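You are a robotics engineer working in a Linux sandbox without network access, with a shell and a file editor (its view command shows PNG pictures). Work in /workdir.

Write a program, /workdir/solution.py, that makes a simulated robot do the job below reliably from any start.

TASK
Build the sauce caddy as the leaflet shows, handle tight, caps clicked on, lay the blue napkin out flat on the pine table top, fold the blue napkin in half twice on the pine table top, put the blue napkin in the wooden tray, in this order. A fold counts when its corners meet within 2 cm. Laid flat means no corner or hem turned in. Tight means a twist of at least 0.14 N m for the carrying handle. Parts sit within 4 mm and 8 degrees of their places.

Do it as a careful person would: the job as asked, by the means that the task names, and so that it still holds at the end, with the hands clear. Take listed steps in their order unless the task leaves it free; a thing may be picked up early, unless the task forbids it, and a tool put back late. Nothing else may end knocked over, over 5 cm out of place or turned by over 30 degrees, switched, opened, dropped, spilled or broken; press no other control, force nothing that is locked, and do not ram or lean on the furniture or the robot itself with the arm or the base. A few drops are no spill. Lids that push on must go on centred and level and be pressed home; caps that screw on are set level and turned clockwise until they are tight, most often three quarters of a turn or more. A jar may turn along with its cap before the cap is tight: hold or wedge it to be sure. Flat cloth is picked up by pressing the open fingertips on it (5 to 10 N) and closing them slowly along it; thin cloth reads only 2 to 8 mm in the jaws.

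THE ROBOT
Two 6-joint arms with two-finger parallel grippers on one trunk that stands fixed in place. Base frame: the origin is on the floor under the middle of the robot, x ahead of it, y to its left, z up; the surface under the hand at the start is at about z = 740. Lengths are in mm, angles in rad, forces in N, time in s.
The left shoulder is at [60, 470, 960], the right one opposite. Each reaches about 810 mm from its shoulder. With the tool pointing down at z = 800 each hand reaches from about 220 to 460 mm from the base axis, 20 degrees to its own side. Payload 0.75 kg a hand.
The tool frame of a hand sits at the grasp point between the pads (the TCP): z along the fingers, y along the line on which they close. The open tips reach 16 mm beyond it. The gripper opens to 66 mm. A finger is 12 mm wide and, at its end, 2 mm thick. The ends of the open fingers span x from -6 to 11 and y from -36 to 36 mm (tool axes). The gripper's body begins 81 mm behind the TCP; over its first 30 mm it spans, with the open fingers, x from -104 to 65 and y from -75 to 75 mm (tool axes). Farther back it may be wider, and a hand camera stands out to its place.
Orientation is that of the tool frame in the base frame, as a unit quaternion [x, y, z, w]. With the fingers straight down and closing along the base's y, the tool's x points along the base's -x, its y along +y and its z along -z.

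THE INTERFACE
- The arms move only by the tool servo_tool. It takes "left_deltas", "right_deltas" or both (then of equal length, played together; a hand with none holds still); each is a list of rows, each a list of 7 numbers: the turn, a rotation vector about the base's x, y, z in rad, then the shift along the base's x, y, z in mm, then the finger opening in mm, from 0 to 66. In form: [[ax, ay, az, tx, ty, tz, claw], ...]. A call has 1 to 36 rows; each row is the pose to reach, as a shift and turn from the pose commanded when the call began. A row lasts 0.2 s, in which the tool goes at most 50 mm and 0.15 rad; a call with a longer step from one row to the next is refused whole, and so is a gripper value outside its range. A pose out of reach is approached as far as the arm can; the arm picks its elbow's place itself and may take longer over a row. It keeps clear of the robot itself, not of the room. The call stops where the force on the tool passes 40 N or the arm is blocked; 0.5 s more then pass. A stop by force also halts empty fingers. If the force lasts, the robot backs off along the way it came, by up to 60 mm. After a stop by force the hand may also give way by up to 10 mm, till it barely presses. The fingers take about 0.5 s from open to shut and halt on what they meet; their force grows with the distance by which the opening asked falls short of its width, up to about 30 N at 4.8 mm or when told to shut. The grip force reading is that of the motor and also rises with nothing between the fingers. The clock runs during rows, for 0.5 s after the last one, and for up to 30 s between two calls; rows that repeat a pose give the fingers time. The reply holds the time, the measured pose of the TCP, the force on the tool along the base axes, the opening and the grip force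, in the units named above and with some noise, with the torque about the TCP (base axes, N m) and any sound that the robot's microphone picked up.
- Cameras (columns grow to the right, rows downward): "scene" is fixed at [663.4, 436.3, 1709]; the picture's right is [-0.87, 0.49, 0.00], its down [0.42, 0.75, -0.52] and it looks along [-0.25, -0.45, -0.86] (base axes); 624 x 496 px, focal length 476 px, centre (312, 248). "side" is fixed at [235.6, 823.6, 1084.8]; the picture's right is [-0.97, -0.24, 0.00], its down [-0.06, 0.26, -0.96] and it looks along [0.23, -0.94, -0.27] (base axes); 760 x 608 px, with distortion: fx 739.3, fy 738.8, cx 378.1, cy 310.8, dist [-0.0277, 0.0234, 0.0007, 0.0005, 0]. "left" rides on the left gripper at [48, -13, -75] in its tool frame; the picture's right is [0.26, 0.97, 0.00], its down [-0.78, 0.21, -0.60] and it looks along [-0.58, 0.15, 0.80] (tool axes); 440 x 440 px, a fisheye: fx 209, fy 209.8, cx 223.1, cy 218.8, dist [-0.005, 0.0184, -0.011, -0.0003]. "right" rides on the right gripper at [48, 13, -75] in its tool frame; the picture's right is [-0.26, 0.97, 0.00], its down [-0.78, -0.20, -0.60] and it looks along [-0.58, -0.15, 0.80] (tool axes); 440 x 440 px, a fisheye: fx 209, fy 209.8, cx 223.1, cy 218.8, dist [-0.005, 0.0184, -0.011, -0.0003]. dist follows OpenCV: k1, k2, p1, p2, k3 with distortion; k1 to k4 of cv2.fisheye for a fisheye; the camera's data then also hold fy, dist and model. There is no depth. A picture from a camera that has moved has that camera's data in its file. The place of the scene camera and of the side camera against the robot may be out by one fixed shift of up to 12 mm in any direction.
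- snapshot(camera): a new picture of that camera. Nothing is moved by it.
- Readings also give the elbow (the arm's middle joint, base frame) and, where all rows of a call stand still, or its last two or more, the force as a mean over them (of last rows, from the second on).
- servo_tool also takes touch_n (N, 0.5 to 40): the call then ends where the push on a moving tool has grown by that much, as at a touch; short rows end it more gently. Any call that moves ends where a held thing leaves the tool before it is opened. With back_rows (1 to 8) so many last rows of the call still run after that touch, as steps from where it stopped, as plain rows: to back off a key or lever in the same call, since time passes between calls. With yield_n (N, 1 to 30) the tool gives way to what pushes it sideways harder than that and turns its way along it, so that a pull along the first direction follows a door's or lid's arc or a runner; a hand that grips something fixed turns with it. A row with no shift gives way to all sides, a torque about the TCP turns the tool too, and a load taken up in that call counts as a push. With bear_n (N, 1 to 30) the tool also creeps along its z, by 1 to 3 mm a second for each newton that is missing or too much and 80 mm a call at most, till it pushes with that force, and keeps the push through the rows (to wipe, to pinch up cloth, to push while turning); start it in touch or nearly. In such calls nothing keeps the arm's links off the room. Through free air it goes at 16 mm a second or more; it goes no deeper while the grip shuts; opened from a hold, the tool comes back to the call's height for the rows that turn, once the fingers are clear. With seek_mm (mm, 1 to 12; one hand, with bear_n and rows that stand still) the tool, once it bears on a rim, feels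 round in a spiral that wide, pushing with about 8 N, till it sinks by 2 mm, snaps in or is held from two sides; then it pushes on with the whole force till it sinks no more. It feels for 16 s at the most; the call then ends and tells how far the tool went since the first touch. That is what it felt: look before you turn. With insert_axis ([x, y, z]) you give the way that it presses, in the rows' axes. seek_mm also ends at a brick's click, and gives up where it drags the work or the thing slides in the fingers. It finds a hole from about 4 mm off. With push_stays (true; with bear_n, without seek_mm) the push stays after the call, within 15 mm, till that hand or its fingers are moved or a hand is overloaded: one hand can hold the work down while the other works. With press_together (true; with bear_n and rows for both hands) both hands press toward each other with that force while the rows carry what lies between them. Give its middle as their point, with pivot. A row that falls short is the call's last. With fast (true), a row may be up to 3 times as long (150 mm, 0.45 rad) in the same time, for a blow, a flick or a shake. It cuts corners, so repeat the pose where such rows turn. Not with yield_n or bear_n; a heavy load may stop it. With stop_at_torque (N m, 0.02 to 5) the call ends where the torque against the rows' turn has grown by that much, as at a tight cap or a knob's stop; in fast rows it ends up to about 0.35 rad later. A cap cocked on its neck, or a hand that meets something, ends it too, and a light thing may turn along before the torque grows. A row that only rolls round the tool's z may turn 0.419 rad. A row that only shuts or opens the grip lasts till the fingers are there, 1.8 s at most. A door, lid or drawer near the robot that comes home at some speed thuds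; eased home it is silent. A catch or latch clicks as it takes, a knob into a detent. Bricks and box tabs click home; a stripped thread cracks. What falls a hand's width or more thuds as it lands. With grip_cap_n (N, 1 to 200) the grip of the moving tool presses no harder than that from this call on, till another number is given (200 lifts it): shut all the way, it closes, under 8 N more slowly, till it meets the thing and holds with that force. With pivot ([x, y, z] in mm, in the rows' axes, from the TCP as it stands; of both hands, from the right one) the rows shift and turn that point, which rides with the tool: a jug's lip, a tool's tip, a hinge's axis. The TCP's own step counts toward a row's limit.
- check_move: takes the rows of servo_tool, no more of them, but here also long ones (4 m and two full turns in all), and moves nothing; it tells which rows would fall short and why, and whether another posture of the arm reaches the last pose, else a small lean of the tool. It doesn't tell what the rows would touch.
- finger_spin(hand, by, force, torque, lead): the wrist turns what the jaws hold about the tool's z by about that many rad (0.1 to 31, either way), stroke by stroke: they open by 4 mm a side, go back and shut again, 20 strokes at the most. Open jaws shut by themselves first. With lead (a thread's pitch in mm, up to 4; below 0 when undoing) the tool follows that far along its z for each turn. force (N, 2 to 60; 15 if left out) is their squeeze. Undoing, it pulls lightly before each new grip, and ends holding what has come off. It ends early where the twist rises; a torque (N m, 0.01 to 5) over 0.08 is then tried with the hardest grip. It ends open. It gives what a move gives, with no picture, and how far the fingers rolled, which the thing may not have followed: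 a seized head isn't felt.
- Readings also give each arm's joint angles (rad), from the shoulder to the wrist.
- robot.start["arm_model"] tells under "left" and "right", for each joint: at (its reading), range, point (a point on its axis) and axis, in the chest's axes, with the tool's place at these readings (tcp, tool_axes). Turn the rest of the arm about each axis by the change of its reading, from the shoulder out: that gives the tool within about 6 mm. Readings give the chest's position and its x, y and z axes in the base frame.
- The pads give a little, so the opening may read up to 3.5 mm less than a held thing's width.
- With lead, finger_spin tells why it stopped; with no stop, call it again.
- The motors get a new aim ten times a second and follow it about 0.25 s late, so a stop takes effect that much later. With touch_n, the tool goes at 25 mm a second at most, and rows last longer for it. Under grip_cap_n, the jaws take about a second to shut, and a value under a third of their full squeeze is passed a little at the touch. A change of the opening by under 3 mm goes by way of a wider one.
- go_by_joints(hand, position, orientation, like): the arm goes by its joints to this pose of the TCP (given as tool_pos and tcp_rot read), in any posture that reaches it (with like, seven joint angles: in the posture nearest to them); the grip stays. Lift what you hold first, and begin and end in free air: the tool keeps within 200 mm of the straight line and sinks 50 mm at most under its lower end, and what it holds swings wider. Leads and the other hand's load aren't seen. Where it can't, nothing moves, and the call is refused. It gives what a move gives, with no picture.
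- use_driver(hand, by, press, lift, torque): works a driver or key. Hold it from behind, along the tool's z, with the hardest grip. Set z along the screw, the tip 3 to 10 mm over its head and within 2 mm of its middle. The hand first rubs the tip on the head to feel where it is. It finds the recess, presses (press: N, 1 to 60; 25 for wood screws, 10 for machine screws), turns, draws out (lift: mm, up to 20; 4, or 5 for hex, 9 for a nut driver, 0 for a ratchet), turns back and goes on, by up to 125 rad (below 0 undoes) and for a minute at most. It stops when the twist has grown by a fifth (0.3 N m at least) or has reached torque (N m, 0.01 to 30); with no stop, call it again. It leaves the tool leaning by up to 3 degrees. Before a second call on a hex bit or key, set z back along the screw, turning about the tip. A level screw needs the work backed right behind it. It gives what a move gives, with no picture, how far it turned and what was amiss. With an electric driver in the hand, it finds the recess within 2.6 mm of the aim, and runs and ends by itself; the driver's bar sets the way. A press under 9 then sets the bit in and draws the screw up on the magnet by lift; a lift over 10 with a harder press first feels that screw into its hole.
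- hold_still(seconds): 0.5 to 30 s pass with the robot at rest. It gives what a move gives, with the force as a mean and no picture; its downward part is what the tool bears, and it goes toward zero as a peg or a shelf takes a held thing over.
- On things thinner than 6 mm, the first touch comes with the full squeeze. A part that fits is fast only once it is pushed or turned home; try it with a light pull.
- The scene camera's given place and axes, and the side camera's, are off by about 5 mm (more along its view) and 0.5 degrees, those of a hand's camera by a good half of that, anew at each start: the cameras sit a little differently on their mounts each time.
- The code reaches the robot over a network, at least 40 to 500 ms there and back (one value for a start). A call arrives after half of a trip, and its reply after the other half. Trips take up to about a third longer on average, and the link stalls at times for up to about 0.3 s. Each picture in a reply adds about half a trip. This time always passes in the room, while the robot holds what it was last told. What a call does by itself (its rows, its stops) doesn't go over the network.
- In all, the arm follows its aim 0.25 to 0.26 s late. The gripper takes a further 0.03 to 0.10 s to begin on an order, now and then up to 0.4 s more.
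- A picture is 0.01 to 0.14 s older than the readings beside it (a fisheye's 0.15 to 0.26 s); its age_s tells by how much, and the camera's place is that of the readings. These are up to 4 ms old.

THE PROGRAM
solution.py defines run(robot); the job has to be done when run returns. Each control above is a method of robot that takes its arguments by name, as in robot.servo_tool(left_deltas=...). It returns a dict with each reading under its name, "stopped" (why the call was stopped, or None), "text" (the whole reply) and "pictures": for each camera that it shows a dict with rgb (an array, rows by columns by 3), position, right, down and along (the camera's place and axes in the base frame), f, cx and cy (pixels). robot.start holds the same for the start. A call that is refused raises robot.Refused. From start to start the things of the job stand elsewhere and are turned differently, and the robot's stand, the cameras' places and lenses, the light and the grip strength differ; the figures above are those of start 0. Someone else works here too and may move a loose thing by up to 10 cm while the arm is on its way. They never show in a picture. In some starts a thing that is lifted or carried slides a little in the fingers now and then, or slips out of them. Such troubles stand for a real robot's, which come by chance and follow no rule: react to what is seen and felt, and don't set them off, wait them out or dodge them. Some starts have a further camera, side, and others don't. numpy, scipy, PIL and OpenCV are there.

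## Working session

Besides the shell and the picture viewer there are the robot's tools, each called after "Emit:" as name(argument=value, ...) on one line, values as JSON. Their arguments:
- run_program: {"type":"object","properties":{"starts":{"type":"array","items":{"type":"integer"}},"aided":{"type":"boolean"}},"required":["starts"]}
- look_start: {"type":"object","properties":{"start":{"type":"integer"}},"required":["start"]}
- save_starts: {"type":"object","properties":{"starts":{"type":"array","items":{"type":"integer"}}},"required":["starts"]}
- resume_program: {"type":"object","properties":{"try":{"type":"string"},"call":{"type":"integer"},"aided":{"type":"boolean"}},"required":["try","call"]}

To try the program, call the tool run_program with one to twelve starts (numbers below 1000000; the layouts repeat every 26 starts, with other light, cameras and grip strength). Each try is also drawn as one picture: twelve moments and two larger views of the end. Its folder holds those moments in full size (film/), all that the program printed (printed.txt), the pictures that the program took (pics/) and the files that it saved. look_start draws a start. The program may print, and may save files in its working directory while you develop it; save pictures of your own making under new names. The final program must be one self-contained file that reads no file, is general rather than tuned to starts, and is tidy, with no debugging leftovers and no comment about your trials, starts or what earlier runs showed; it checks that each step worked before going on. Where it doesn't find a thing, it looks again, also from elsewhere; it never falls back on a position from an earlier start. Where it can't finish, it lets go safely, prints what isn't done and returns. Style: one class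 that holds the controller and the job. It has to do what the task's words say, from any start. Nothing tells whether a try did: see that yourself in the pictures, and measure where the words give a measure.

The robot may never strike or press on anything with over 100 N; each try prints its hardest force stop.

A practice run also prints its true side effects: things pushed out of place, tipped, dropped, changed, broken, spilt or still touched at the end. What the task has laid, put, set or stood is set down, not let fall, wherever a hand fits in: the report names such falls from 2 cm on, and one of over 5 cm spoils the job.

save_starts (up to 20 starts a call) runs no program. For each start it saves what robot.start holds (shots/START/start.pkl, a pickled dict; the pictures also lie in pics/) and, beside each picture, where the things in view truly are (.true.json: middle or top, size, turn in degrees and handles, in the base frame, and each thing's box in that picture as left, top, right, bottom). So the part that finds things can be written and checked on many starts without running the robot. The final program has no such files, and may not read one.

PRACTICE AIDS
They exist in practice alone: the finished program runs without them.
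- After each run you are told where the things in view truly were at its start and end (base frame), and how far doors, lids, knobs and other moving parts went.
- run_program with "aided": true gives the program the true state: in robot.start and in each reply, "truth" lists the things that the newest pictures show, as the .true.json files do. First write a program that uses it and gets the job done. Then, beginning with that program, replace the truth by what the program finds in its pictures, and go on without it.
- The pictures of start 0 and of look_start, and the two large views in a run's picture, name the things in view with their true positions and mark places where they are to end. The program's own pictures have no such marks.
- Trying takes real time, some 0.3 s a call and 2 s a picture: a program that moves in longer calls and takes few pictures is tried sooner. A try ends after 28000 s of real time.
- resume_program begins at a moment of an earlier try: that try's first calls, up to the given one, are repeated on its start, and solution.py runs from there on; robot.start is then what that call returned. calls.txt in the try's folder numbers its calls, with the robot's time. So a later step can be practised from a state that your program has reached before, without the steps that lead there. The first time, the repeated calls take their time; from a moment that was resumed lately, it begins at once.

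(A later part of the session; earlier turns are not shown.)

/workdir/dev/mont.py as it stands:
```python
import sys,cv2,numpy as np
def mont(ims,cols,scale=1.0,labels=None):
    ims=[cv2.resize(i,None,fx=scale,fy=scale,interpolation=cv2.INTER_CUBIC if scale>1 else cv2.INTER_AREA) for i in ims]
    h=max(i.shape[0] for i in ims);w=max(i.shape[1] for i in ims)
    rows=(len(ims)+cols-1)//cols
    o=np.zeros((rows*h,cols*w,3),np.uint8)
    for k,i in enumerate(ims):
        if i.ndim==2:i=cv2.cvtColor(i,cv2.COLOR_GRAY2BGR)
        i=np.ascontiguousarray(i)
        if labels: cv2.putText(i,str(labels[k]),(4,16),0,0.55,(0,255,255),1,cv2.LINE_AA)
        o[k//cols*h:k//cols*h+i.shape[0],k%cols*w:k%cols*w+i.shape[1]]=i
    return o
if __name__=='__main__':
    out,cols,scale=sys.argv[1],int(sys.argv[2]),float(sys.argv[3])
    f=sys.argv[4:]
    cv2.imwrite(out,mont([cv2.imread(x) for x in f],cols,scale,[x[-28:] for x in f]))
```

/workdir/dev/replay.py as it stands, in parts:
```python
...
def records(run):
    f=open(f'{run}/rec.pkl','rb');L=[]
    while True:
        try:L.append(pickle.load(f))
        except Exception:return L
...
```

```bash
cd /workdir/runs; for d in 057_* 059_* 06[0-7]_*; do echo "== $d"; grep -h "HANG\|NAP" $d/log.txt | sed 's/, /,/g; s/  */ /g' | cut -c1-200 | tail -14; done 2>/dev/null | head -120
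```

```text
== 057_start216
181 t345 HANG down [[408,-229,741],[370,-208,741],[362,85,741],[366,62,741]] [('10',43),('32',23)] tips [497. 68. 744.] [ 500. -190. 744.] span 257.4 Fy 2.8 -2.7 g 1.7 1.8
184 t351 HANG off [[407,-229,741],[369,-207,741],[363,84,741],[366,61,741]] [('10',44),('32',23)] tips [514. 71. 835.] [ 512. -194. 835.] span 265.2 Fy -2.8 0.2 g 29.8 30.3
188 t354 NAP view [[407,-229,741],[369,-207,741],[363,84,741],[366,61,741]] open 50 758.0 [('10',44),('32',23)]
196 t376 HANG swivelled [[585,-95,741],[562,-132,741],[271,-140,741],[294,-137,741]] [('10',44),('32',23)] tips [ 300. -113. 742.] [540. -10. 743.] span 260.9 Fy 2.7 -2.0 g 0.0 0.1
202 t388 NAP view [[583,-95,741],[561,-133,741],[269,-137,741],[292,-134,741]] open 52 759.0 [('10',44),('32',23)]
220 t420 HANG tent [[561,-77,741],[518,-125,741],[314,-139,741],[314,-118,741]] [('10',64),('32',21)] tips [424. -15. 797.] [ 436. -115. 807.] span 101.3 Fy -0.8 -0.3 g 2.4 1.7
223 t427 HANG hung [[302,-11,741],[277,-113,795],[255,-114,758],[239,1,741]] [('21',43),('30',64)] tips [273. -15. 910.] [ 271. -112. 908.] span 97.2 Fy -2.6 3.3 g 2.4 1.7
225 t433 HANG down [[383,-13,741],[385,-110,741],[349,-100,741],[339,41,741]] [('21',37),('30',70)] tips [496. -16. 746.] [ 499. -106. 745.] span 89.9 Fy 3.8 -3.5 g 2.4 1.7
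228 t439 HANG off [[385,-13,741],[386,-109,741],[351,-99,741],[337,42,741]] [('21',36)] tips [510. -9. 833.] [ 512. -113. 835.] span 103.9 Fy -0.8 0.4 g 29.8 29.8
232 t442 NAP view [[385,-13,741],[386,-109,741],[351,-99,741],[337,42,741]] open 32 770.0 [('21',36)]
245 t469 HANG held [[377,-13,743],[380,-110,741],[348,-101,741],[339,51,741]] [('21',33)] tips [ 287. 598. 1053.] [477. -57. 754.] span 745.4 Fy 0.5 4.4 g 65.9 1.9
249 t488 HANG rim [[424,-151,741],[319,-189,741],[321,-160,741],[477,-128,741]] [('21',29),('30',58)] tips [ 286. 598. 1053.] [ 378. -280. 797.] span 919.9 Fy -0.3 1.1 g 65.9 1.9
253 t497 HANG laid [[411,-250,759],[295,-318,746],[291,-292,746],[440,-243,769]] [('21',26),('30',31)] tips [ 286. 598. 1053.] [ 375. -430. 858.] span 1050.9 Fy 0.0 0.5 g 65.9 30.1
256 t500 NAP tray [[411,-250,759],[295,-318,746],[291,-292,746],[440,-243,769]] open 32 779.0 [('21',26),('30',31)]
== 059_start216
159 t307 NAP view [[560,-207,743],[275,-192,741],[274,96,741],[566,81,754]] open 99 754.0 []
171 t325 HANG held [[550,-194,758],[289,-198,741],[286,91,741],[554,72,763]] [] tips [554. 75. 745.] [ 553. -190. 754.] span 265.1 Fy -3.7 2.2 g 1.6 1.6
175 t337 HANG taut [[416,-187,893],[300,-192,741],[265,93,741],[419,89,908]] [] tips [418. 92. 890.] [ 417. -183. 888.] span 275.1 Fy -7.0 5.6 g 1.6 1.6
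180 t342 HANG mid [[354,-193,803],[300,-193,741],[265,93,741],[333,87,820]] [] tips [334. 89. 802.] [ 356. -190. 798.] span 279.6 Fy -4.8 4.0 g 1.6 1.6
183 t346 HANG down [[302,-191,755],[298,-188,740],[255,95,741],[276,89,764]] [('10',16),('32',32)] tips [277. 91. 746.] [ 305. -188. 748.] span 280.3 Fy -4.4 3.9 g 1.6 1.6
185 t348 HANG open [[298,-197,761],[297,-188,740],[254,92,741],[284,82,761]] [('10',23),('32',37)] tips [276. 91. 746.] [ 307. -192. 746.] span 284.5 Fy -0.1 0.6 g 15.6 15.4
188 t353 HANG off [[307,-191,767],[297,-190,741],[254,92,741],[284,82,761]] [('10',28),('32',37)] tips [262. 106. 843.] [ 291. -204. 849.] span 311.4 Fy 0.1 0.9 g 15.6 15.4
192 t356 NAP view [[307,-191,767],[297,-190,741],[254,92,741],[284,82,761]] open 46 767.0 [('10',28),('32',37)]
== 060_start216
159 t307 NAP view [[560,-207,743],[275,-192,741],[274,96,741],[566,81,754]] open 99 754.0 []
172 t327 HANG held [[548,-197,757],[284,-190,741],[290,99,741],[553,69,741]] [] tips [551. 77. 745.] [ 550. -194. 751.] span 271.1 Fy -3.1 1.2 g 1.7 1.7
176 t340 HANG taut [[416,-189,879],[271,-192,741],[298,96,741],[366,18,749]] [] tips [419. 113. 871.] [ 419. -186. 873.] span 299.2 Fy -1.5 0.7 g 0.1 1.7
188 t358 NAP view [[305,-210,746],[268,-194,741],[300,95,741],[364,15,749]] open 55 776.0 [('10',41)]
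== 061_start216
159 t307 NAP view [[560,-207,743],[275,-192,741],[274,96,741],[566,81,754]] open 99 754.0 []
172 t327 HANG held [[552,-193,758],[290,-200,741],[285,89,741],[558,73,764]] [] tips [559. 75. 746.] [ 554. -190. 752.] span 264.9 Fy -5.1 1.7 g 1.4 1.4
176 t340 HANG taut [[419,-184,879],[304,-193,741],[264,92,741],[407,79,889]] [] tips [416. 84. 873.] [ 422. -181. 873.] span 265.6 Fy -6.5 3.9 g 1.4 1.4
181 t345 HANG mid [[351,-184,802],[305,-192,741],[263,92,741],[325,81,814]] [] tips [335. 88. 799.] [ 356. -181. 796.] span 269.7 Fy -4.1 3.8 g 1.4 1.4
184 t348 HANG down [[312,-185,765],[305,-189,741],[256,93,741],[284,79,780]] [('10',25),('32',50)] tips [295. 86. 764.] [ 317. -182. 758.] span 269.4 Fy -3.4 4.2 g 1.4 1.4
186 t351 HANG open [[307,-174,779],[304,-189,741],[256,94,741],[286,83,775]] [('10',41),('32',47)] tips [294. 85. 764.] [ 317. -186. 756.] span 272.5 Fy -1.7 -0.4 g 16.3 16.4
189 t355 HANG off [[307,-174,779],[304,-189,741],[256,94,741],[272,84,766]] [('10',41),('32',31)] tips [288. 95. 861.] [ 304. -195. 861.] span 290.3 Fy -0.3 0.8 g 16.3 16.4
193 t359 NAP view [[307,-174,779],[304,-189,741],[256,94,741],[272,84,766]] open 47 779.0 [('10',41),('32',31)]
== 062_start216
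159 t307 NAP view [[560,-207,743],[275,-192,741],[274,96,741],[566,81,754]] open 99 754.0 []
210 t387 NAP view [[557,-204,743],[274,-187,748],[272,90,741],[556,82,754]] open 96 754.0 []
218 t410 HANG swivelled [[584,74,743],[539,-209,748],[260,-192,741],[298,97,755]] [] tips [ 292. -180. 741.] [554. 55. 743.] span 351.8 Fy 3.5 -1.9 g 0.0 0.1
222 t412 NAP view [[600,-8,749],[527,-220,748],[310,-140,741],[334,100,755]] open 78 778.0 []
232 t430 NAP view [[629,51,746],[512,-199,748],[426,-66,764],[345,80,754]] open 60 780.0 []
== 063_start216
159 t307 NAP view [[560,-207,743],[275,-192,741],[274,96,741],[566,81,754]] open 99 754.0 []
171 t325 HANG held [[556,-208,744],[294,-189,755],[290,98,763],[560,78,754]] [] tips [292. 89. 753.] [ 296. -179. 754.] span 268.1 Fy -1.5 0.3 g 1.6 1.5
186 t354 HANG held [[549,-209,745],[286,-184,756],[278,96,766],[550,76,755]] [] tips [280. 86. 754.] [ 288. -179. 754.] span 265.0 Fy -2.6 2.3 g 1.5 1.9
201 t383 HANG held [[540,-211,745],[258,-186,741],[259,90,741],[543,76,754]] [] tips [273. 83. 754.] [ 284. -183. 751.] span 266.0 Fy -2.5 0.5 g 0.0 0.0
217 t420 HANG held [[536,-210,745],[258,-187,741],[274,85,753],[536,77,754]] [] tips [275. 77. 754.] [ 274. -178. 752.] span 254.7 Fy -2.4 1.3 g 1.6 0.0
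233 t456 HANG held [[521,-216,745],[279,-186,746],[280,77,756],[525,73,755]] [] tips [282. 64. 753.] [ 277. -182. 752.] span 246.1 Fy -2.1 0.5 g 2.2 1.7
249 t484 HANG held [[511,-220,745],[270,-185,748],[279,78,761],[512,70,755]] [] tips [284. 57. 755.] [ 267. -180. 753.] span 237.6 Fy -3.0 0.2 g 1.8 1.7
265 t516 HANG held [[500,-219,745],[242,-160,746],[242,71,741],[509,68,755]] [] tips [276. 18. 753.] [ 260. -127. 755.] span 146.3 Fy -3.6 1.6 g 1.3 1.6
280 t547 HANG held [[482,-219,746],[236,-155,721],[228,55,714],[489,66,755]] [] tips [252. -22. 755.] [257. -97. 755.] span 74.5 Fy -6.4 5.0 g 1.7 1.5
295 t569 HANG held [[483,-219,745],[238,-186,712],[232,77,714],[489,66,755]] [] tips [239. 39. 762.] [ 247. -142. 784.] span 182.2 Fy -0.5 0.7 g 0.0 0.1
310 t597 HANG held [[480,-220,745],[238,-175,714],[234,78,705],[488,65,755]] [] tips [234. 8. 762.] [ 240. -129. 752.] span 137.5 Fy -2.8 2.0 g 0.0 1.3
317 t606 NAP view [[480,-220,745],[238,-192,709],[232,80,708],[488,65,755]] open 86 755.0 []
== 064_start216
177 t340 HANG half [[278,-218,741],[477,-204,855],[475,88,879],[274,71,741]] [] tips [476. 78. 870.] [ 478. -197. 858.] span 274.7 Fy 1.8 -0.5 g 1.6 1.5
182 t346 HANG back [[273,-219,741],[351,-214,785],[352,79,798],[282,70,741]] [] tips [353. 69. 788.] [ 354. -208. 786.] span 277.2 Fy -5.5 3.7 g 1.6 1.5
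187 t350 HANG back [[259,-222,741],[286,-215,752],[296,78,758],[279,67,741]] [('10',30),('32',26)] tips [297. 68. 747.] [ 289. -209. 753.] span 277.5 Fy -4.7 4.2 g 1.6 1.5
190 t356 HANG off [[260,-222,741],[273,-211,742],[280,73,747],[277,66,741]] [('10',17),('32',10)] tips [299. 73. 844.] [ 287. -212. 850.] span 285.3 Fy 0.0 -0.7 g 29.7 30.4
194 t359 NAP view [[260,-222,741],[273,-211,742],[280,73,747],[277,66,741]] open 51 756.0 [('10',17),('32',10)]
202 t381 HANG swivelled [[573,-137,741],[561,-124,742],[273,-142,747],[279,-144,741]] [('10',18),('32',9)] tips [ 302. -113. 742.] [549. -19. 744.] span 264.2 Fy -3.5 -0.3 g 0.1 0.1
207 t389 NAP view [[572,-137,741],[560,-125,742],[274,-140,745],[280,-142,741]] open 52 755.0 [('10',17),('32',7)]
219 t409 HANG held [[561,-133,741],[548,-121,742],[299,-140,758],[277,-131,741]] [('10',18),('32',29)] tips [298. -12. 754.] [ 302. -118. 760.] span 106.2 Fy -5.1 4.7 g 2.1 2.0
223 t418 HANG taut [[212,19,771],[238,-114,818],[241,-138,1077],[210,30,970]] [] tips [ 239. -7. 1079.] [ 240. -115. 1076.] span 108.7 Fy -6.4 5.0 g 2.1 2.0
225 t424 HANG half [[226,-3,720],[292,-120,753],[477,-137,855],[404,-20,762]] [] tips [479. -8. 856.] [ 479. -115. 856.] span 107.3 Fy 2.0 -0.4 g 2.1 2.0
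230 t429 HANG back [[228,-5,721],[301,-120,753],[362,-107,786],[393,-23,742]] [] tips [368. 23. 787.] [365. -86. 786.] span 108.6 Fy -5.4 2.7 g 2.1 2.0
235 t433 HANG back [[233,-6,702],[286,-115,753],[306,-105,751],[364,-16,742]] [('21',22)] tips [311. 25. 750.] [309. -84. 750.] span 109.0 Fy -4.7 4.2 g 2.1 2.0
238 t454 HANG off [[234,-5,699],[284,-118,753],[293,-100,750],[363,-17,742]] [('21',20)] tips [309. 29. 845.] [309. -88. 849.] span 117.4 Fy -0.6 -0.3 g 29.8 30.0
242 t457 NAP view [[234,-5,699],[284,-118,753],[293,-100,750],[363,-17,742]] open 30 773.0 [('21',20)]
== 065_start216
211 t392 NAP view [[572,-137,741],[560,-125,742],[274,-140,745],[280,-142,741]] open 52 755.0 [('10',17),('32',7)]
233 t435 HANG held [[548,-135,741],[533,-124,742],[300,-137,771],[259,-128,741]] [('10',19),('32',52)] tips [298. -18. 774.] [ 302. -120. 774.] span 101.8 Fy -3.6 2.1 g 2.7 2.2
237 t444 HANG taut [[256,-43,799],[271,-101,832],[268,-130,1074],[252,-39,993]] [('10',68)] tips [ 267. -2. 1079.] [ 266. -112. 1075.] span 110.0 Fy -7.7 3.0 g 2.7 2.2
239 t450 HANG half [[287,-60,747],[333,-114,753],[513,-132,845],[471,-43,771]] [] tips [516. -6. 848.] [ 515. -115. 848.] span 109.0 Fy 3.1 -1.7 g 2.7 2.2
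244 t456 HANG back [[291,-73,747],[350,-115,753],[401,-98,779],[454,-10,752]] [('21',60)] tips [377. 27. 781.] [400. -81. 782.] span 110.0 Fy -2.4 3.8 g 2.4 2.2
249 t460 HANG back [[286,-104,750],[347,-124,753],[369,-123,749],[420,-16,757]] [('10',64),('21',22)] tips [331. -2. 753.] [ 366. -106. 751.] span 110.0 Fy 0.0 2.4 g 3.0 2.2
252 t466 HANG off [[285,-104,748],[347,-125,753],[358,-122,744],[425,-14,754]] [('10',66),('21',15)] tips [326. 0. 848.] [ 366. -107. 850.] span 114.2 Fy 0.4 0.7 g 29.8 30.0
256 t469 NAP view [[285,-104,748],[347,-125,753],[358,-122,744],[425,-14,754]] open 27 773.0 [('10',66),('21',15)]
== 066_start216
211 t392 NAP view [[572,-137,741],[560,-125,742],[274,-140,745],[280,-142,741]] open 52 755.0 [('10',17),('32',7)]
234 t430 HANG held [[551,-127,741],[536,-116,742],[304,-131,781],[264,-125,741]] [('10',19),('32',57)] tips [299. -20. 763.] [ 305. -118. 785.] span 100.5 Fy -5.7 4.1 g 1.4 1.8
241 t447 NAP view [[551,-127,741],[537,-116,742],[297,-135,741],[264,-129,741]] open 48 765.0 [('10',18),('32',34)]
261 t486 HANG held [[548,-125,741],[533,-115,742],[278,-138,758],[262,-132,741]] [('10',18),('32',24)] tips [279. -22. 766.] [ 278. -110. 772.] span 88.9 Fy -6.0 6.2 g 2.2 1.4
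268 t497 NAP view [[548,-125,741],[533,-115,742],[290,-137,741],[257,-134,741]] open 48 759.0 [('10',18),('32',33)]
288 t530 HANG held [[527,-142,741],[512,-130,742],[280,-134,779],[272,-137,754]] [('10',19),('32',26)] tips [284. -18. 763.] [ 282. -118. 768.] span 100.0 Fy -4.4 3.3 g 2.1 2.2
292 t539 HANG taut [[252,-130,821],[285,-64,816],[269,-125,1086],[258,-130,1064]] [('32',25)] tips [ 270. -9. 1078.] [ 266. -110. 1074.] span 101.3 Fy -7.5 2.1 g 2.1 2.2
== 067_start216
222 t414 HANG held [[566,-133,741],[553,-121,742],[311,-142,783],[305,-139,783]] [('10',18),('32',7)] tips [307. -14. 777.] [ 313. -121. 781.] span 107.6 Fy -3.3 1.4 g 3.0 1.8
226 t423 HANG taut [[259,-108,795],[276,-126,826],[271,-136,1073],[266,-135,1074]] [('10',40),('32',5)] tips [ 270. -7. 1069.] [ 269. -116. 1076.] span 108.9 Fy -6.2 5.4 g 3.0 1.8
228 t429 HANG half [[290,-76,741],[327,-94,748],[511,-133,840],[507,-133,841]] [('10',42),('32',4)] tips [512. -5. 857.] [ 512. -114. 846.] span 109.0 Fy 2.4 -0.1 g 3.0 1.8
233 t434 HANG back [[292,-78,741],[330,-95,747],[368,-101,779],[363,-100,780]] [('10',42),('21',50),('31',47),('32',5)] tips [375. 28. 782.] [370. -82. 783.] span 109.9 Fy -4.8 4.3 g 3.0 1.8
238 t438 HANG back [[279,-82,741],[321,-93,740],[318,-99,746],[315,-99,746]] [('10',43),('20',43),('21',9),('30',40),('31',10),('32',3)] tips [344. 28. 753.] [323. -81. 749.] span 110.7 Fy -5.1 1.8 g 
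241 t445 HANG off [[280,-84,741],[321,-95,740],[307,-99,741],[312,-97,741]] [('10',42),('20',31),('21',15),('30',35),('31',9),('32',5)] tips [343. 32. 847.] [322. -82. 848.] span 115.8 Fy -0.7 0.3 g 2
245 t451 NAP view [[280,-84,741],[321,-95,740],[307,-99,741],[312,-97,741]] open 27 764.0 [('10',42),('20',31),('21',15),('30',35),('31',9),('32',5)]
```

```bash
cd /workdir/dev; sed -n '/def measure_corner/,/def swivel/p' src_bak7/85_napkin.py; ls ../runs/064_start216; tail -c 900 ../runs/064_start216/solution.py 2>/dev/null | head -5; grep -h "^BODY" ../runs/06[3-6]_start216/*.py | cut -c1-700
```

```text
    def measure_corner(self, views, corner):
        return self.measure(views, corner, [0, 0, .04, 15, 15, 0], reaches=(22, 14, 8, 5))

    def fold(self, corners, nips):
        """Lays the far corners on the near ones."""
        def ways(*stations):
            ends = {hand: inside(targets[hand], P['aim'], 0) for hand in HANDS}
            half = unit(ends['left'] - ends['right']) * self.span() / 2
            end = (ends['left'] + ends['right']) / 2
            return {hand: [(start + (end - start) * share + half * SIDE[hand] + UP * z, rots[hand])
                           for share, z in stations] for hand in HANDS}

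        spots = {hand: fold_spot(corner_of(corners, FAR, LEFT * SIDE[hand]), *nips[hand]) for hand in HANDS}
        targets = {hand: corner_of(corners, -FAR, LEFT * SIDE[hand]) for hand in HANDS}
        if not self.take(spots):
            return False
        self.hang('held')
        start = at_height(self.fingertips('left') + self.fingertips('right'), 2 * TABLE) / 2
        rots = {hand: self.tool(hand)[1] for hand in HANDS}
        first = ways(P['up'][0])
        rots = {hand: rot_y(-P['tilt']) @ rot_z(-SIDE[hand] * P['spin']) @ self.upright(hand) for hand in HANDS}
        if not self.lead({hand: first[hand] + way for hand, way in ways(*P['up'][1:]).items()}, .4, rest=2):
            return False
        self.tauten(P['pull'])
        views = [self.look_past_arms(name) for name in ('scene', *HANDS)]
        for target in targets.values():
            self.measure_corner(views, target)
        if not self.lead(ways(*P['over']), .35):
            return False
        self.hang('mid')
        if not (self.lead(ways(*P['down']), .35) and self.lead(ways((1, P['z'])), .3)):
            return False
        self.hang('down')
        for hand in HANDS:
            self.arms[hand].gap = P['open']
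        self.stay(HANDS, 4)
        if P['wipe']:
            self.hang('open')
            self.lead({hand: [(self.fingertips(hand) + targets[hand].rot @ (a, targets[hand].side * b, z), rots[hand]) for a, b, z in P['wipe']] for hand in HANDS}, .3)
        self.lift(HANDS, 100, .4)
        self.hang('off')
        self.napkin = corners.mean(0) - FAR * NAPKIN / 4
        return True

    def swivel(self, corners):
calls.txt
film
film.png
log.txt
pics
printed.txt
rec.pkl
solution.py
states.pkl
top_0159.png
top_0194.png
top_0207.png
top_0242.png
rb.Refused;s.f=open('rec.pkl','wb');s.n=0;s.put('start',{},rb.start)
    def put(s,name,k,r):
        r=dict(r);r['pictures']={c:{**p,'rgb':cv2.imencode('.png',p['rgb'])[1]} for c,p in r.get('pictures',{}).items()}
        pickle.dump((name,k,r),s.f);s.f.flush()
    def __getattr__(s,name):
BODY="#resume 056_start216 155\nc=quadrangle(job.view_napkin())\nK={h:corner_of(c,-FAR,LEFT*SIDE[h]) for h in HANDS};first=True\nfor o,i,dip,anch,fl in [(-6,20,.03,1,12),(-6,20,.05,0,12),(2,24,0,0,12),(-6,28,.03,0,12),(2,34,0,0,12),(-6,36,.02,0,12),(-6,36,.02,0,60),(2,34,0,0,85),(2,24,0,0,40),(-6,20,.03,0,70)]:\n    S={}\n    for h,k in K.items():\n        s=S[h]=fold_spot(k,0,i,fl);s.width=i-o;s.pos=inside(k,(i+o)/2,fl);s.dip=dip;s.anchor=s.anchor*anch\n    job.hover(S);job.aim(S)\n    for h in HANDS:K[h].pos=S[h].tip\n    job.pinch(S);job.say('RES',o,i,dip,anch,fl,job.gap('left'),job.gap('right'));job.hang('held')\n    job.lift(HANDS,-8,.3);job.slide_fingers(HANDS,float(i-o)+10);job.lift(H
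BODY="#resume 056_start216 155\nP.update(aim=14,out=[(-60,280),(100,140),(155,120)],back=[[(110,90),(60,45)],[(25,18),(0,8)]])\nP.update(n1=dict(left=(0,20,11),right=(0,20,11)),n2=dict(left=(0,26,14),right=(0,26,18)))\nc=quadrangle(job.view_napkin())\nfor step in (job.fold_across,job.fold_along):\n    job.say('STEP',step.__name__);r=step(c);job.give_up_hold();c=quadrangle(job.view_napkin())\n    if not r:break\n"
BODY="#resume 064_start216 207\nP.update(aim=30,out=[(-40,265),(120,130),(165,110)],back=[[(110,80),(50,40)],[(20,20),(0,11)]])\nP.update(n2=dict(left=(3,42,16,0,0),right=(3,42,20,0,0)))\nc=quadrangle(job.view_napkin())\nfor step in (job.fold_along,):\n    job.say('STEP',step.__name__);r=step(c);job.give_up_hold();c=quadrangle(job.view_napkin())\n"
BODY="#resume 064_start216 207\nP.update(level=True)\nfor n in [(3,42,16,0,0),(-6,32,16,0,0),(3,42,16,.02,0)]:\n    c=quadrangle(job.view_napkin())\n    S={h:fold_spot(corner_of(c,-FAR,LEFT*SIDE[h]),*n) for h in HANDS}\n    if job.take(S):\n        job.lift(HANDS,25,.3);job.look('right');job.hang('held')\n        if abs(job.truth('blue napkin')['own_corners'][3][2]-741)>12:break\n        job.lead({h:[(job.fingertips(h)+(10,0,-25),job.tool(h)[1])] for h in HANDS},.3);job.release(HANDS)\n    job.give_up_hold()\njob.lift(HANDS, 100);job.hang_out(job.bench - FAR * 150);job.tauten()\n"
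```

```bash
cd /workdir/dev; cat hm.py fv.py tv.py replay.py cx.py; python3 fs.py 77 | cut -c1-260
```

```text
"""hm.py run size cols start:from:to ... : all pictures in a range of calls, hand ones cropped"""
from replay import *
ims=[];sz=int(sys.argv[2]);cols=int(sys.argv[3]);want=os.environ.get('CAM','left right').split()
for a in sys.argv[4:]:
    s,lo,hi=a.split(':');d=f'/workdir/runs/{int(sys.argv[1]):03d}_start{s}';L=records(d);first=pickle.load(open(d+'/states.pkl','rb'))[0]
    for i in range(int(lo),min(int(hi)+1,len(L)+first)):
        if L[i-first][0]=='snapshot':
            for c,p in dec(L[i-first][2])['pictures'].items():
                if c in want:
                    im=p['rgb'][...,::-1];im=im[20:300,80:360] if c in HANDS else im
                    im=(255*(cv2.resize(im,(sz,sz),interpolation=cv2.INTER_CUBIC)/255)**.8).astype(np.uint8);cv2.putText(im,f'{s}:{i} {c}',(2,11),0,.4,(0,0,255));ims.append(im)
ims+=[0*ims[0]]*(-len(ims)%cols)
cv2.imwrite('/workdir/v/a.png',np.vstack([np.hstack(ims[i:i+cols]) for i in range(0,len(ims),cols)]))
"""fv.py run size cols start:from:to ... : zoomed side/scene pictures at HANG moments"""
from replay import *
import re
ims=[];sz=int(sys.argv[2]);cols=int(sys.argv[3])
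for a in sys.argv[4:]:
    s,lo,hi=(a.split(':')+[0,9999])[:3] if ':' not in a else a.split(':')
    d=f'/workdir/runs/{int(sys.argv[1]):03d}_start{s}';L=records(d);first=pickle.load(open(d+'/states.pkl','rb'))[0]
    for l in open(d+'/log.txt'):
        if (m:=re.search(r'^(\d+) .*HANG (\w+) (\[\[.*?\]\])',l)) and int(lo)<=int(m[1])<=int(hi) and m[2] not in os.environ.get('SKIP','').split():
            p=list(dec(L[int(m[1])-first][2])['pictures'].values())[0];C=np.array(eval(m[3]),float)
            c=(C.min(0)+C.max(0))/2;c[2]=min(max(c[2],760),1000);c[0]=max(c[0],335) if c[1]>-230 else c[0];v=c-p['position'];z=v@p['along']
            u=np.array([p['cx'],p['cy']])+p['f']*np.array([v@p['right'],v@p['down']])/z;k=sz/(float(os.environ.get('MM',330))*p['f']/z)
            im=cv2.warpAffine(p['rgb'][...,::-1],np.array([[k,0,sz/2-k*u[0]],[0,k,sz*.3-k*u[1]]]),(sz,int(sz*.6)),flags=cv2.INTER_CUBIC)
            cv2.putText(im,f'{s}:{m[1]} {m[2]}',(2,11),0,.4,(0,0,255));ims.append(im)
ims+=[0*ims[0]]*(-len(ims)%cols)
cv2.imwrite('/workdir/v/a.png',np.vstack([np.hstack(ims[i:i+cols]) for i in range(0,len(ims),cols)]))
"""tv.py run size n [starts]: last n top views per start"""
import sys,glob,cv2,numpy as np
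sz=int(sys.argv[2]);n=int(sys.argv[3]);rows=[]
for d in sorted(glob.glob(f'/workdir/runs/{int(sys.argv[1]):03d}_start*'),key=lambda d:int(d.split('start')[1])):
    s=d.split('start')[1]
    if sys.argv[4:] and s not in sys.argv[4:]:continue
    T=[cv2.resize(cv2.imread(f)[30:-30,30:-30],(sz,sz),interpolation=cv2.INTER_AREA) for f in sorted(glob.glob(d+'/top_*.png'))][-n:]
    T+=[0*T[0]]*(n-len(T));r=np.hstack(T);cv2.putText(r,s,(2,12),0,.45,(0,0,200));rows.append(r)
cv2.imwrite('/workdir/v/a.png',np.vstack(rows))
import pickle,sys,os,glob,time
os.environ.setdefault('OMP_NUM_THREADS','1');os.environ.setdefault('OPENBLAS_NUM_THREADS','1')
from sol import *
import sol
from mont import mont
cv2.setNumThreads(1)
exec(open('/workdir/dev/hooks.py').read())
def records(run):
    f=open(f'{run}/rec.pkl','rb');L=[]
    while True:
        try:L.append(pickle.load(f))
        except Exception:return L
def dec(r): return {**r,'pictures':{c:{**p,'rgb':cv2.imdecode(p['rgb'],1)} for c,p in r['pictures'].items()}}
class End(BaseException):pass
class Replay:
    class Refused(Exception):pass
    def __init__(s,run,stop=None): s.L=records(run);s.start=dec(s.L[0][2]);s.n=0;s.stop=stop
    def __getattr__(s,name):
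        def f(**k):
            s.n+=1
            if s.n>=len(s.L) or s.L[s.n][0]!=name or (s.stop and s.n>s.stop): raise End(s.n,name)
            return dec(s.L[s.n][2])
        return f
def rundir(s,n=None): return sorted(glob.glob(f'/workdir/runs/{"%03d"%n if n else "*"}_start{s}'))[-1]
def mk(run,stop=None,log='/dev/null'):
    j=DevJob(Replay(run,stop));j.logfile=log;return j
COL=dict(red=(0,0,255),green=(0,255,0),yellow=(0,255,255),blue=(255,0,0),brown=(0,70,140),white=(255,255,255),dark=(120,0,120),pine=(90,110,110))
def paint(v): return np.clip(sum(v.maps[k][...,None]/255*np.array(c) for k,c in COL.items()),0,255).astype(np.uint8)
def dots(im,uv,sc,col,r=7):
    for u in np.reshape(uv,(-1,2)):
        if np.abs(u).max()<2000:cv2.circle(im,tuple((((u+.5)*sc-.5)*8).astype(int).tolist()),r,col,-1,cv2.LINE_AA,3)
def show(v,things=(),sc=1,sight=(),mask=True):
    im=cv2.resize(v.smooth[...,::-1],None,fx=sc,fy=sc,interpolation=cv2.INTER_CUBIC)
    if mask:cv2.drawContours(im,cv2.findContours(cv2.resize(v.free,None,fx=sc,fy=sc,interpolation=0),cv2.RETR_LIST,1)[0],-1,(160,0,160),1)
    for t in things:
        if t.pos is None:continue
        P=template('leaflet')[0] if t.kind=='leaflet' else np.vstack([e[0] for e in outlines(t,(v.pos-t.pos)@t.rot)])
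        dots(im,project(v,P@t.rot.T+t.pos),sc,(255,255,0))
    for s in sight:
        if s.view is v:dots(im,s.pixels,sc,(0,0,255))
    return im
def at(run,n):
    """Job restored just before call n+1 of a (possibly resumed) run"""
    d=f'/workdir/runs/{run}';first=pickle.load(open(d+'/states.pkl','rb'))[0]
    rb=Replay(d);j=DevJob.restore(rb,run,n);j.logfile='/dev/stdout';rb.n=n-first
    for _,_,r in rb.L[:rb.n+1]:j.reading.update(r)
    return j

== 8
  smooth fl13 z[0,0,0,12] s[293,278,284,285] -> z[0,-5,0,4] s[295,285,279,289] fl14
  fold_across 10 14 0 mid [9,4] gath [31,29,-21,-28] hang [[-10,-16],[-7,12]] end [[-67,27,-1],[10,-1,-1]] fl17
  fold_along 10 11 1 pre [70,9] len [145,114,135,137] gath [29,28,-22,-22] g4.4 3.0 fl137
  fold_along 20 20 0 pre [74,11] len [138,112,125,129] gath [32,27,-29,-23] g2.5 3.3 hang [116,128,114,113]y[-22,35,-20,-9] end x[2,-26,4,20]y[-16,21,-10,5]z[0,0,0,1] MAX 48 fl34
  tray end x[-16,16,-10,10]y[-6,22,-4,-12]z[23,0,16,20] MAX 48
== 34
  smooth fl12 z[3,9,4,1] s[280,283,285,285] -> z[2,9,1,0] s[291,292,293,289] fl8
  fold_across 10 14 0 mid [6,1] gath [21,15,-11,-16] hang [[9,-1],[7,2]] end [[-19,20,6],[-2,7,10]] fl7
  fold_along 20 20 0 pre [27,11] len [143,125,147,141] gath [32,32,-28,-28] g2.6 3.1 fl138
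  fold_along 10 11 1 pre [26,12] len [142,124,147,141] gath [27,25,-26,-30] g4.5 3.0 hang [118,104,135,113]y[-11,7,2,-6] end x[-1,14,-14,1]y[-8,8,6,-6]z[10,7,10,0] MAX 28 fl12
  tray end x[-5,7,-1,-2]y[-18,-16,22,10]z[27,15,10,5] MAX 44
== 60
  smooth fl14 z[11,1,3,15] s[257,291,290,267] -> z[10,0,0,13] s[284,293,294,278] fl7
  fold_across 10 14 0 mid [2,-4] gath [27,28,-18,-4] hang [[-4,15],[-12,32]] end [[10,-12,15],[28,-11,1]] fl11
  fold_along 10 20 0 pre [19,31] len [136,148,137,150] gath [25,22,-15,-18] g2.5 9.0 fl144
  fold_along 20 11 1 pre [20,34] len [130,145,138,153] gath [31,31,-37,-28] g2.4 2.5 hang [94,116,102,124]y[-11,-17,-29,21] end x[10,-6,3,-8]y[-7,-6,-13,27]z[13,0,0,0] MAX 41 fl15
== 86
  smooth fl6 z[0,9,4,11] s[288,279,282,292] -> z[0,10,5,6] s[292,287,279,291] fl12
  fold_across 10 14 0 mid [2,4] gath [25,22,-23,-20] hang [[16,28],[33,5]] end [[-69,73,0],[8,35,9]] fl30
  fold_along 20 11 1 pre [98,32] len [157,89,147,116] gath [29,29,-11,-28] g2.8 2.2 fl160
  fold_along 10 20 0 pre [109,37] len [166,86,145,108] gath [21,30,-24,-32] g2.8 2.9 hang [133,130,117,54]y[10,-5,-26,-17] end x[-26,-24,-6,56]y[26,-1,-14,-11]z[0,0,0,0] MAX 91 fl24
== 164
  smooth fl8 z[1,0,0,7] s[284,282,286,290] -> z[0,0,0,6] s[291,291,292,292] fl7
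  fold_across 10 14 0 mid [2,3] gath [20,38,-13,-17] hang [[-8,3],[39,33]] end [[1,-7,1],[13,56,-2]] fl10
  fold_along 10 20 0 pre [7,60] len [134,141,145,88] gath [21,12,-14,11] g2.6 3.6 fl140
  fold_along 20 11 1 pre [15,25] len [135,150,139,115] gath [15,22,-31,-20] g2.1 8.7 hang [120,136,135,127]y[-1,11,13,13] end x[0,-14,10,4]y[-11,2,5,4]z[6,7,0,10] MAX 26 fl15
  tray end x[-8,0,4,3]y[-9,10,-4,4]z[17,19,5,14] MAX 21
== 190
  smooth fl10 z[0,0,0,12] s[287,280,290,288] -> z[0,0,0,12] s[288,293,283,289] fl12
  fold_across 10 14 0 mid [6,4] gath [30,28,-42,-24] hang [[17,-7],[21,-20]] end [[-15,25,0],[-18,15,-3]] fl22
  fold_along 20 11 1 pre [29,21] len [149,126,148,132] gath [23,23,-23,-25] g4.6 8.4 fl141
  fold_along 10 20 0 pre [29,12] len [148,126,146,138] gath [34,26,-23,-24] g2.6 7.4 hang [114,118,134,110]y[-33,14,10,-14] end x[-1,-11,8,4]y[-25,21,16,-11]z[3,2,0,3] MAX 47 fl16
  tray end x[-21,14,15,-8]y[-14,6,14,-7]z[5,5,5,8] MAX 46
== 216
  smooth fl20 z[0,0,9,9] s[243,275,279,278] -> z[0,0,0,6] s[262,282,282,284] fl13
  fold_across 10 14 0 mid [4,2] gath [30,26,-32,-17] hang [[-7,3],[9,29]] end [[3,-4,9],[20,37,-18]] fl17
  fold_along 10 11 1 pre [10,44] len [137,144,136,102] gath [28,31,-22,-18] g2.3 8.7 fl124
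  fold_along 20 20 0 pre [10,42] len [135,140,122,91] gath [27,26,-26,-21] g9.0 10.1 hang [116,127,111,121]y[3,4,-10,7] end x[2,-10,-2,10]y[0,4,-12,8]z[8,2,0,0] MAX 24 fl13
  tray end x[0,2,-13,11]y[-10,6,2,3]z[15,9,5,6] MAX 24
== 268
  smooth fl14 z[1,0,7,0] s[282,278,280,283] -> z[2,0,8,0] s[293,280,283,290] fl12
  fold_across 10 14 0 mid [3,7] gath [13,26,-9,-18] hang [[-13,1],[-20,6]] end [[-15,-13,0],[-1,-26,7]] fl15
  fold_along 10 20 0 pre [23,26] len [138,153,123,148] gath [43,23,-17,-24] g2.2 3.2 fl151
  fold_along 20 11 1 pre [36,20] len [120,151,128,146] gath [37,45,-24,-27] g2.2 2.0 hang [100,140,127,117]y[-24,9,0,-19] end x[15,-20,4,2]y[-21,13,15,-8]z[7,0,1,2] MAX 49 fl25
  tray end x[-14,14,12,-10]y[-41,25,12,5]z[5,19,11,5] MAX 73
== 294
  smooth fl21 z[0,0,0,0] s[246,277,279,250] -> z[0,0,-13,0] s[254,285,283,259] fl29
  fold_across 10 14 0 mid [-10,6] gath [26,2,-12,-23] hang [[-13,22],[18,-29]] end [[-10,2,-16],[-29,18,-5]] fl20
  fold_along 20 11 1 pre [18,33] len [145,134,148,130] gath [33,28,-18,-25] g2.7 7.9 fl141
  fold_along 10 20 0 pre [19,36] len [143,136,144,125] gath [41,37,-30,-37] g3.3 2.7 hang [101,118,141,99]y[2,12,40,-29] end x[-1,-11,4,9]y[-9,-3,54,-41]z[0,7,0,5] MAX 95 fl19
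  tray end x[1,1,13,-14]y[-18,-5,38,-16]z[6,12,5,28] MAX 65
```

```bash
cd /workdir/dev; for s in 34 60 190 216; do grep "STEP" ../runs/077_start$s/log.txt | tr '\n' ' '; echo; done; a=$(grep -m1 "STEP fold_along" ../runs/077_start34/log.txt | cut -d' ' -f1); b=$(grep -m1 "STEP fold_along" ../runs/077_start190/log.txt | cut -d' ' -f1); python3 hm.py 77 380 4 34:$((a-4)):$((a+22)) 190:$((b-4)):$((b+22))
```

```text
182 t406 STEP fold_across 10 14 0 215 t463 STEP fold_along 20 20 0 249 t530 STEP fold_along 10 11 1 277 t579 STEP tray 
182 t412 STEP fold_across 10 14 0 214 t468 STEP fold_along 10 20 0 252 t542 STEP fold_along 20 11 1 
176 t371 STEP fold_across 10 14 0 207 t421 STEP fold_along 20 11 1 246 t494 STEP fold_along 10 20 0 279 t546 STEP tray 
161 t364 STEP fold_across 10 14 0 192 t418 STEP fold_along 10 11 1 226 t498 STEP fold_along 20 20 0 259 t556 STEP tray 
```

View /workdir/v/a.png

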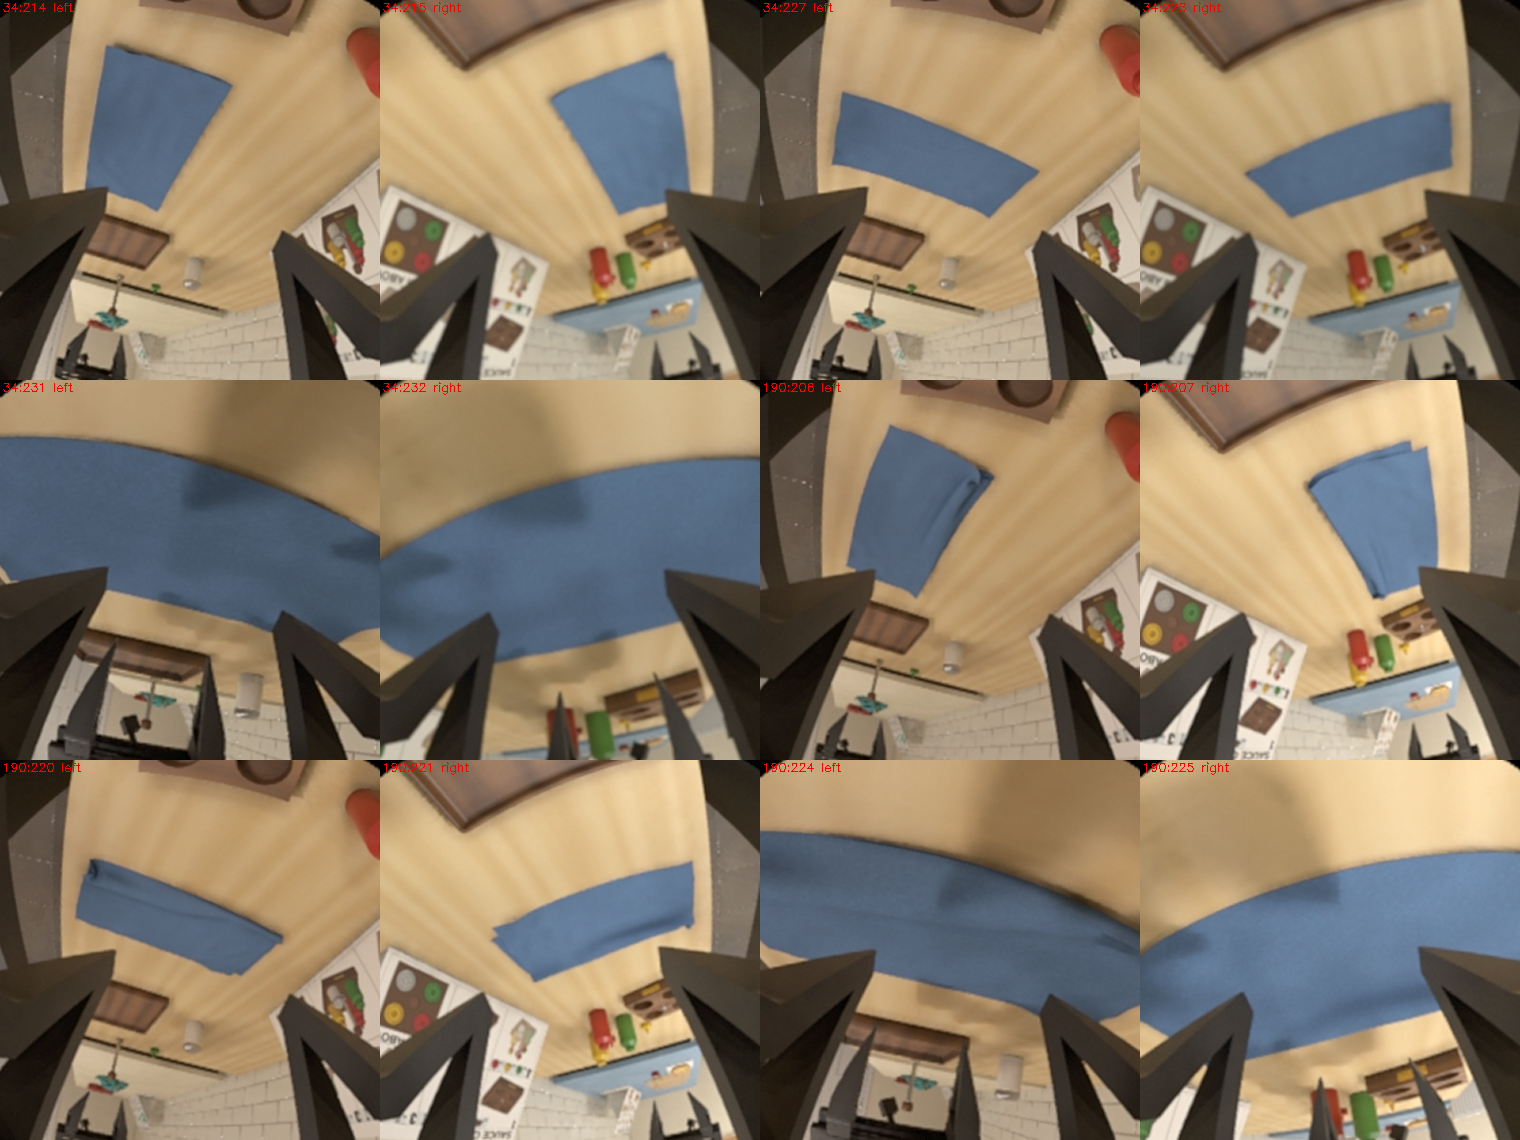

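```bash
cd /workdir/dev; head -c 1800 cu.py; echo; echo ----; head -c 1200 hl.py; echo ----; cat traced.txt; python3 - <<'F'
from replay import *
L=records('/workdir/runs/077_start164')
for n,k,r in L[::-1]:
    t=[t for t in r.get('truth',[]) if 'napkin' in t['name']]
    if t:print(t[0]);break
F
sed -n '/BUILT/,$p' ../runs/077_start164/log.txt | cut -c1-170 | sed -n 30,75p
```

```text
import sys,glob,re,numpy as np
for r in sys.argv[1:]:
  for d in sorted(glob.glob(f'/workdir/runs/{int(r):03d}_start*'),key=lambda d:int(d.split('start')[1])):
    o=[];last=''
    for l in open(d+'/log.txt'):
        if m:=re.search(r'> spread \((-?)',l):last='S'+(m[1] or '+')
        if (m:=re.search(r'^(\d+).*NAP view (\[\[.*\]\]) open (\d+)',l)) and last:
            if int(m[3])>=94:
                C=np.array(eval(m[2]),float);i=np.argsort(C[:,0]*(1 if last=='S+' else -1))
                S=np.linalg.norm(C-np.roll(C,1,0),axis=1)
                o.append(f"{m[1]}{last}{m[3]} z{(C[i,2]-741).astype(int).tolist()} h{np.linalg.norm(C[i[0]]-C[i[1]]):.0f} f{np.linalg.norm(C[i[2]]-C[i[3]]):.0f} s{np.sort(np.linalg.norm(C[i[:2],None]-C[i[2:]],axis=2).ravel())[:2].round().astype(int).tolist()}".replace(', ',','))
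            last=''
    print(r,d.split('start')[1],' | '.join(o))

----
from replay import *
n=0;k=0
for r in sys.argv[1:]:
  for d in sorted(glob.glob(f'/workdir/runs/{int(r):03d}_start*')):
    L=records(d);last=None
    for i,(name,a,rep) in enumerate(L):
        if name=='servo_tool' and 'bear_n' in a:
            H=[h for h in HANDS if h+'_deltas' in a]
            g=[[x[6] for x in a[h+'_deltas']] for h in H]
            if g[0][0]>g[0][-1]+5:
                n+=1
                if rep['stopped'] or int(r)>67:
                    k+=1;print(d[-12:],i,str(rep['stopped'])[:50],len(g[0]),round(g[0][0]),'dt %.1f'%(rep['t']-last['t']),*[(last[h+'_moment'][1],last[h+'_ft_force'][2],'->',rep[h+'_finger_gap'],rep[h+'_gripper_force'],rep[h+'_ft_force'][2]) for h in H])
        if 'left_moment' in rep:last=rep
print(n,k)
----
route way_up examine pick set_down look_at fit lower locate seated pinch spread trail hover fold take_by_tip give_up_hold make_room free_hands swivel take
 smooth_corners
{'name': 'blue napkin', 'centre': [374.0, -361.0, 749.0], 'corners': [[301.0, -296.0, 760.0], [312.0, -440.0, 747.0], [446.0, -417.0, 747.0], [448.0, -284.0, 746.0]], 'top_z': 769.0, 'own_corners': [[305.0, -310.0, 746.0], [304.0, -302.0, 755.0], [293.0, -315.0, 758.0], [301.0, -296.0, 760.0]], 'lies_open': 0.26}
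92 t193 AIM right [ 0.7 -0.5  0. ] -0.2 dip 0.03 30.0 12.0
92 t193 > pinch ({left:rec,right:rec})
93 t195   settle 1 [-0.5  0.1 -0.1] [0.5 0.2 0. ]
94 t196   settle 1 [0.3 0.3 0.7] [ 0.1 -0.1  0.2]
97 t201 LANDED {'left': [0.6, -0.8, -1.5, 0.033], 'right': [1.8, 1.0, -1.3, 0.031]}
98 t208 SHUT {'left': [14.4, -10.5, -1.6, 0.211], 'right': [17.6, 12.1, -0.8, 0.215]}
99 t209 = pinch True gaps 1.9 2.1
99 t209 = take True gaps 1.9 2.1
99 t209 > spread (1)
104 t222 HANG taut [[427, -83, 857], [420, -151, 1072], [395, 126, 1016], [442, 159, 900]] [] tips [ 422.  144. 1078.] [ 418. -149. 1074.] span 292.4 Fy -5.9 5.0 g 1.9 2.
106 t232 = spread True gaps 1.9 1.8
108 t242 > give_up_hold ()
112 t249   measure tray [ 378.8 -354.7  740. ] d [-0.   0.1 -0. ] axis [-0. -0.] share 0.72 [T [377.0, -354.0] z[740.0, 762.0] tilt 0 yaw -91.0]
112 t249 NAP view [[520, -118, 741], [277, -171, 741], [348, 89, 741], [456, 166, 741]] open 74 768.0 []
112 t249    area 246 [(339, -155, 156, 26), (519, -114, 86, 4), (456, 163, 94, 3), (271, 111, 107, 3), (291, -171, 33, 28)]
112 t249 FLAW 99.40427169429873 [288. 190. 284. 240.]
112 t249 PAIR 2.39 [[520.0, -114.0], [456.0, 163.0]] 0.8814544933826252
112 t249 > take ({right:rec,left:rec})
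112 t249 > hover ({right:rec,left:rec})
114 t254 = hover True gaps 30.2 29.5
115 t254 AIM right [ 2.5 -3.9  0. ] -4.2 dip 0.03 30.0 12.0
116 t254 AIM left [0.8 2.9 0. ] -2.9 dip 0.03 30.0 12.0
116 t254 > pinch ({right:rec,left:rec})
117 t256   settle 1 [-1.   1.3 -0. ] [ 0.  -0.3  0.3]
118 t258   settle 1 [-0.1 -0.6 -1. ] [-0.   0.4 -0. ]
121 t262 LANDED {'right': [4.1, 5.0, 1.9, 0.032], 'left': [0.3, -0.7, -1.5, 0.035]}
122 t264 SHUT {'right': [-6.3, 5.4, 2.2, 0.201], 'left': [-7.6, -8.5, -1.4, 0.195]}
123 t266 = pinch True gaps 1.5 1.4
123 t266 = take True gaps 1.5 1.4
123 t266 > spread (-1)
128 t278 HANG taut [[415, -148, 1073], [414, -140, 799], [428, 133, 811], [411, 131, 1096]] [] tips [ 412.  130. 1077.] [ 413. -146. 1076.] span 276.4 Fy -6.3 6.7 g 1.5 1
130 t287 = spread True gaps 1.5 1.4
132 t293 > give_up_hold ()
136 t295   measure tray [ 378.7 -354.6  740. ] d [-0.1  0.1 -0. ] axis [-0. -0.] share 0.77 [T [377.0, -354.0] z[740.0, 762.0] tilt 0 yaw -91.0]
136 t295 NAP view [[564, -163, 742], [282, -162, 741], [282, 124, 741], [572, 121, 748]] open 98 750.0 []
136 t295    area 286 [(567, -153, 98, 6), (571, 121, 89, 1), (286, 123, 94, 4), (282, -161, 96, 4)]
136 t295 FLAW 8.197667727737098 [286. 281. 291. 288.]
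136 t295 > smooth_corners ([[568.0, -159.6, 742.0], [568.0, 126.0, 742.0], [286.8, 126.1, 742.0], [280.0, -165.3, 742.0]],[1.0, 0.0, 0.0])
136 t295 > hover ({left:rec,right:rec})
138 t300 = hover True gaps 0.0 0.0
139 t302   settle 1 [ 0.1  1.  -1.1] [0.1 0.3 0.2]
140 t303   settle 1 [0.4 0.3 0.9] [ 0.2 -0.1  0.1]
144 t310 HANG smoothed [[572, -166, 741], [284, -163, 741], [282, 124, 741], [573, 122, 747]] [] tips [564. 122. 815.] [ 565. -154.  819.] span 275.3 Fy -0.1 3.9 g 45.5 4
144 t310 > smooth_corners ([[568.0, -159.6, 742.0], [568.0, 126.0, 742.0], [286.8, 126.1, 742.0], [280.0, -165.3, 742.0]],[-1.0, -0.0, -0.0])
144 t310 > hover ({left:rec,right:rec})
146 t317 = hover True gaps 0.0 0.0
```

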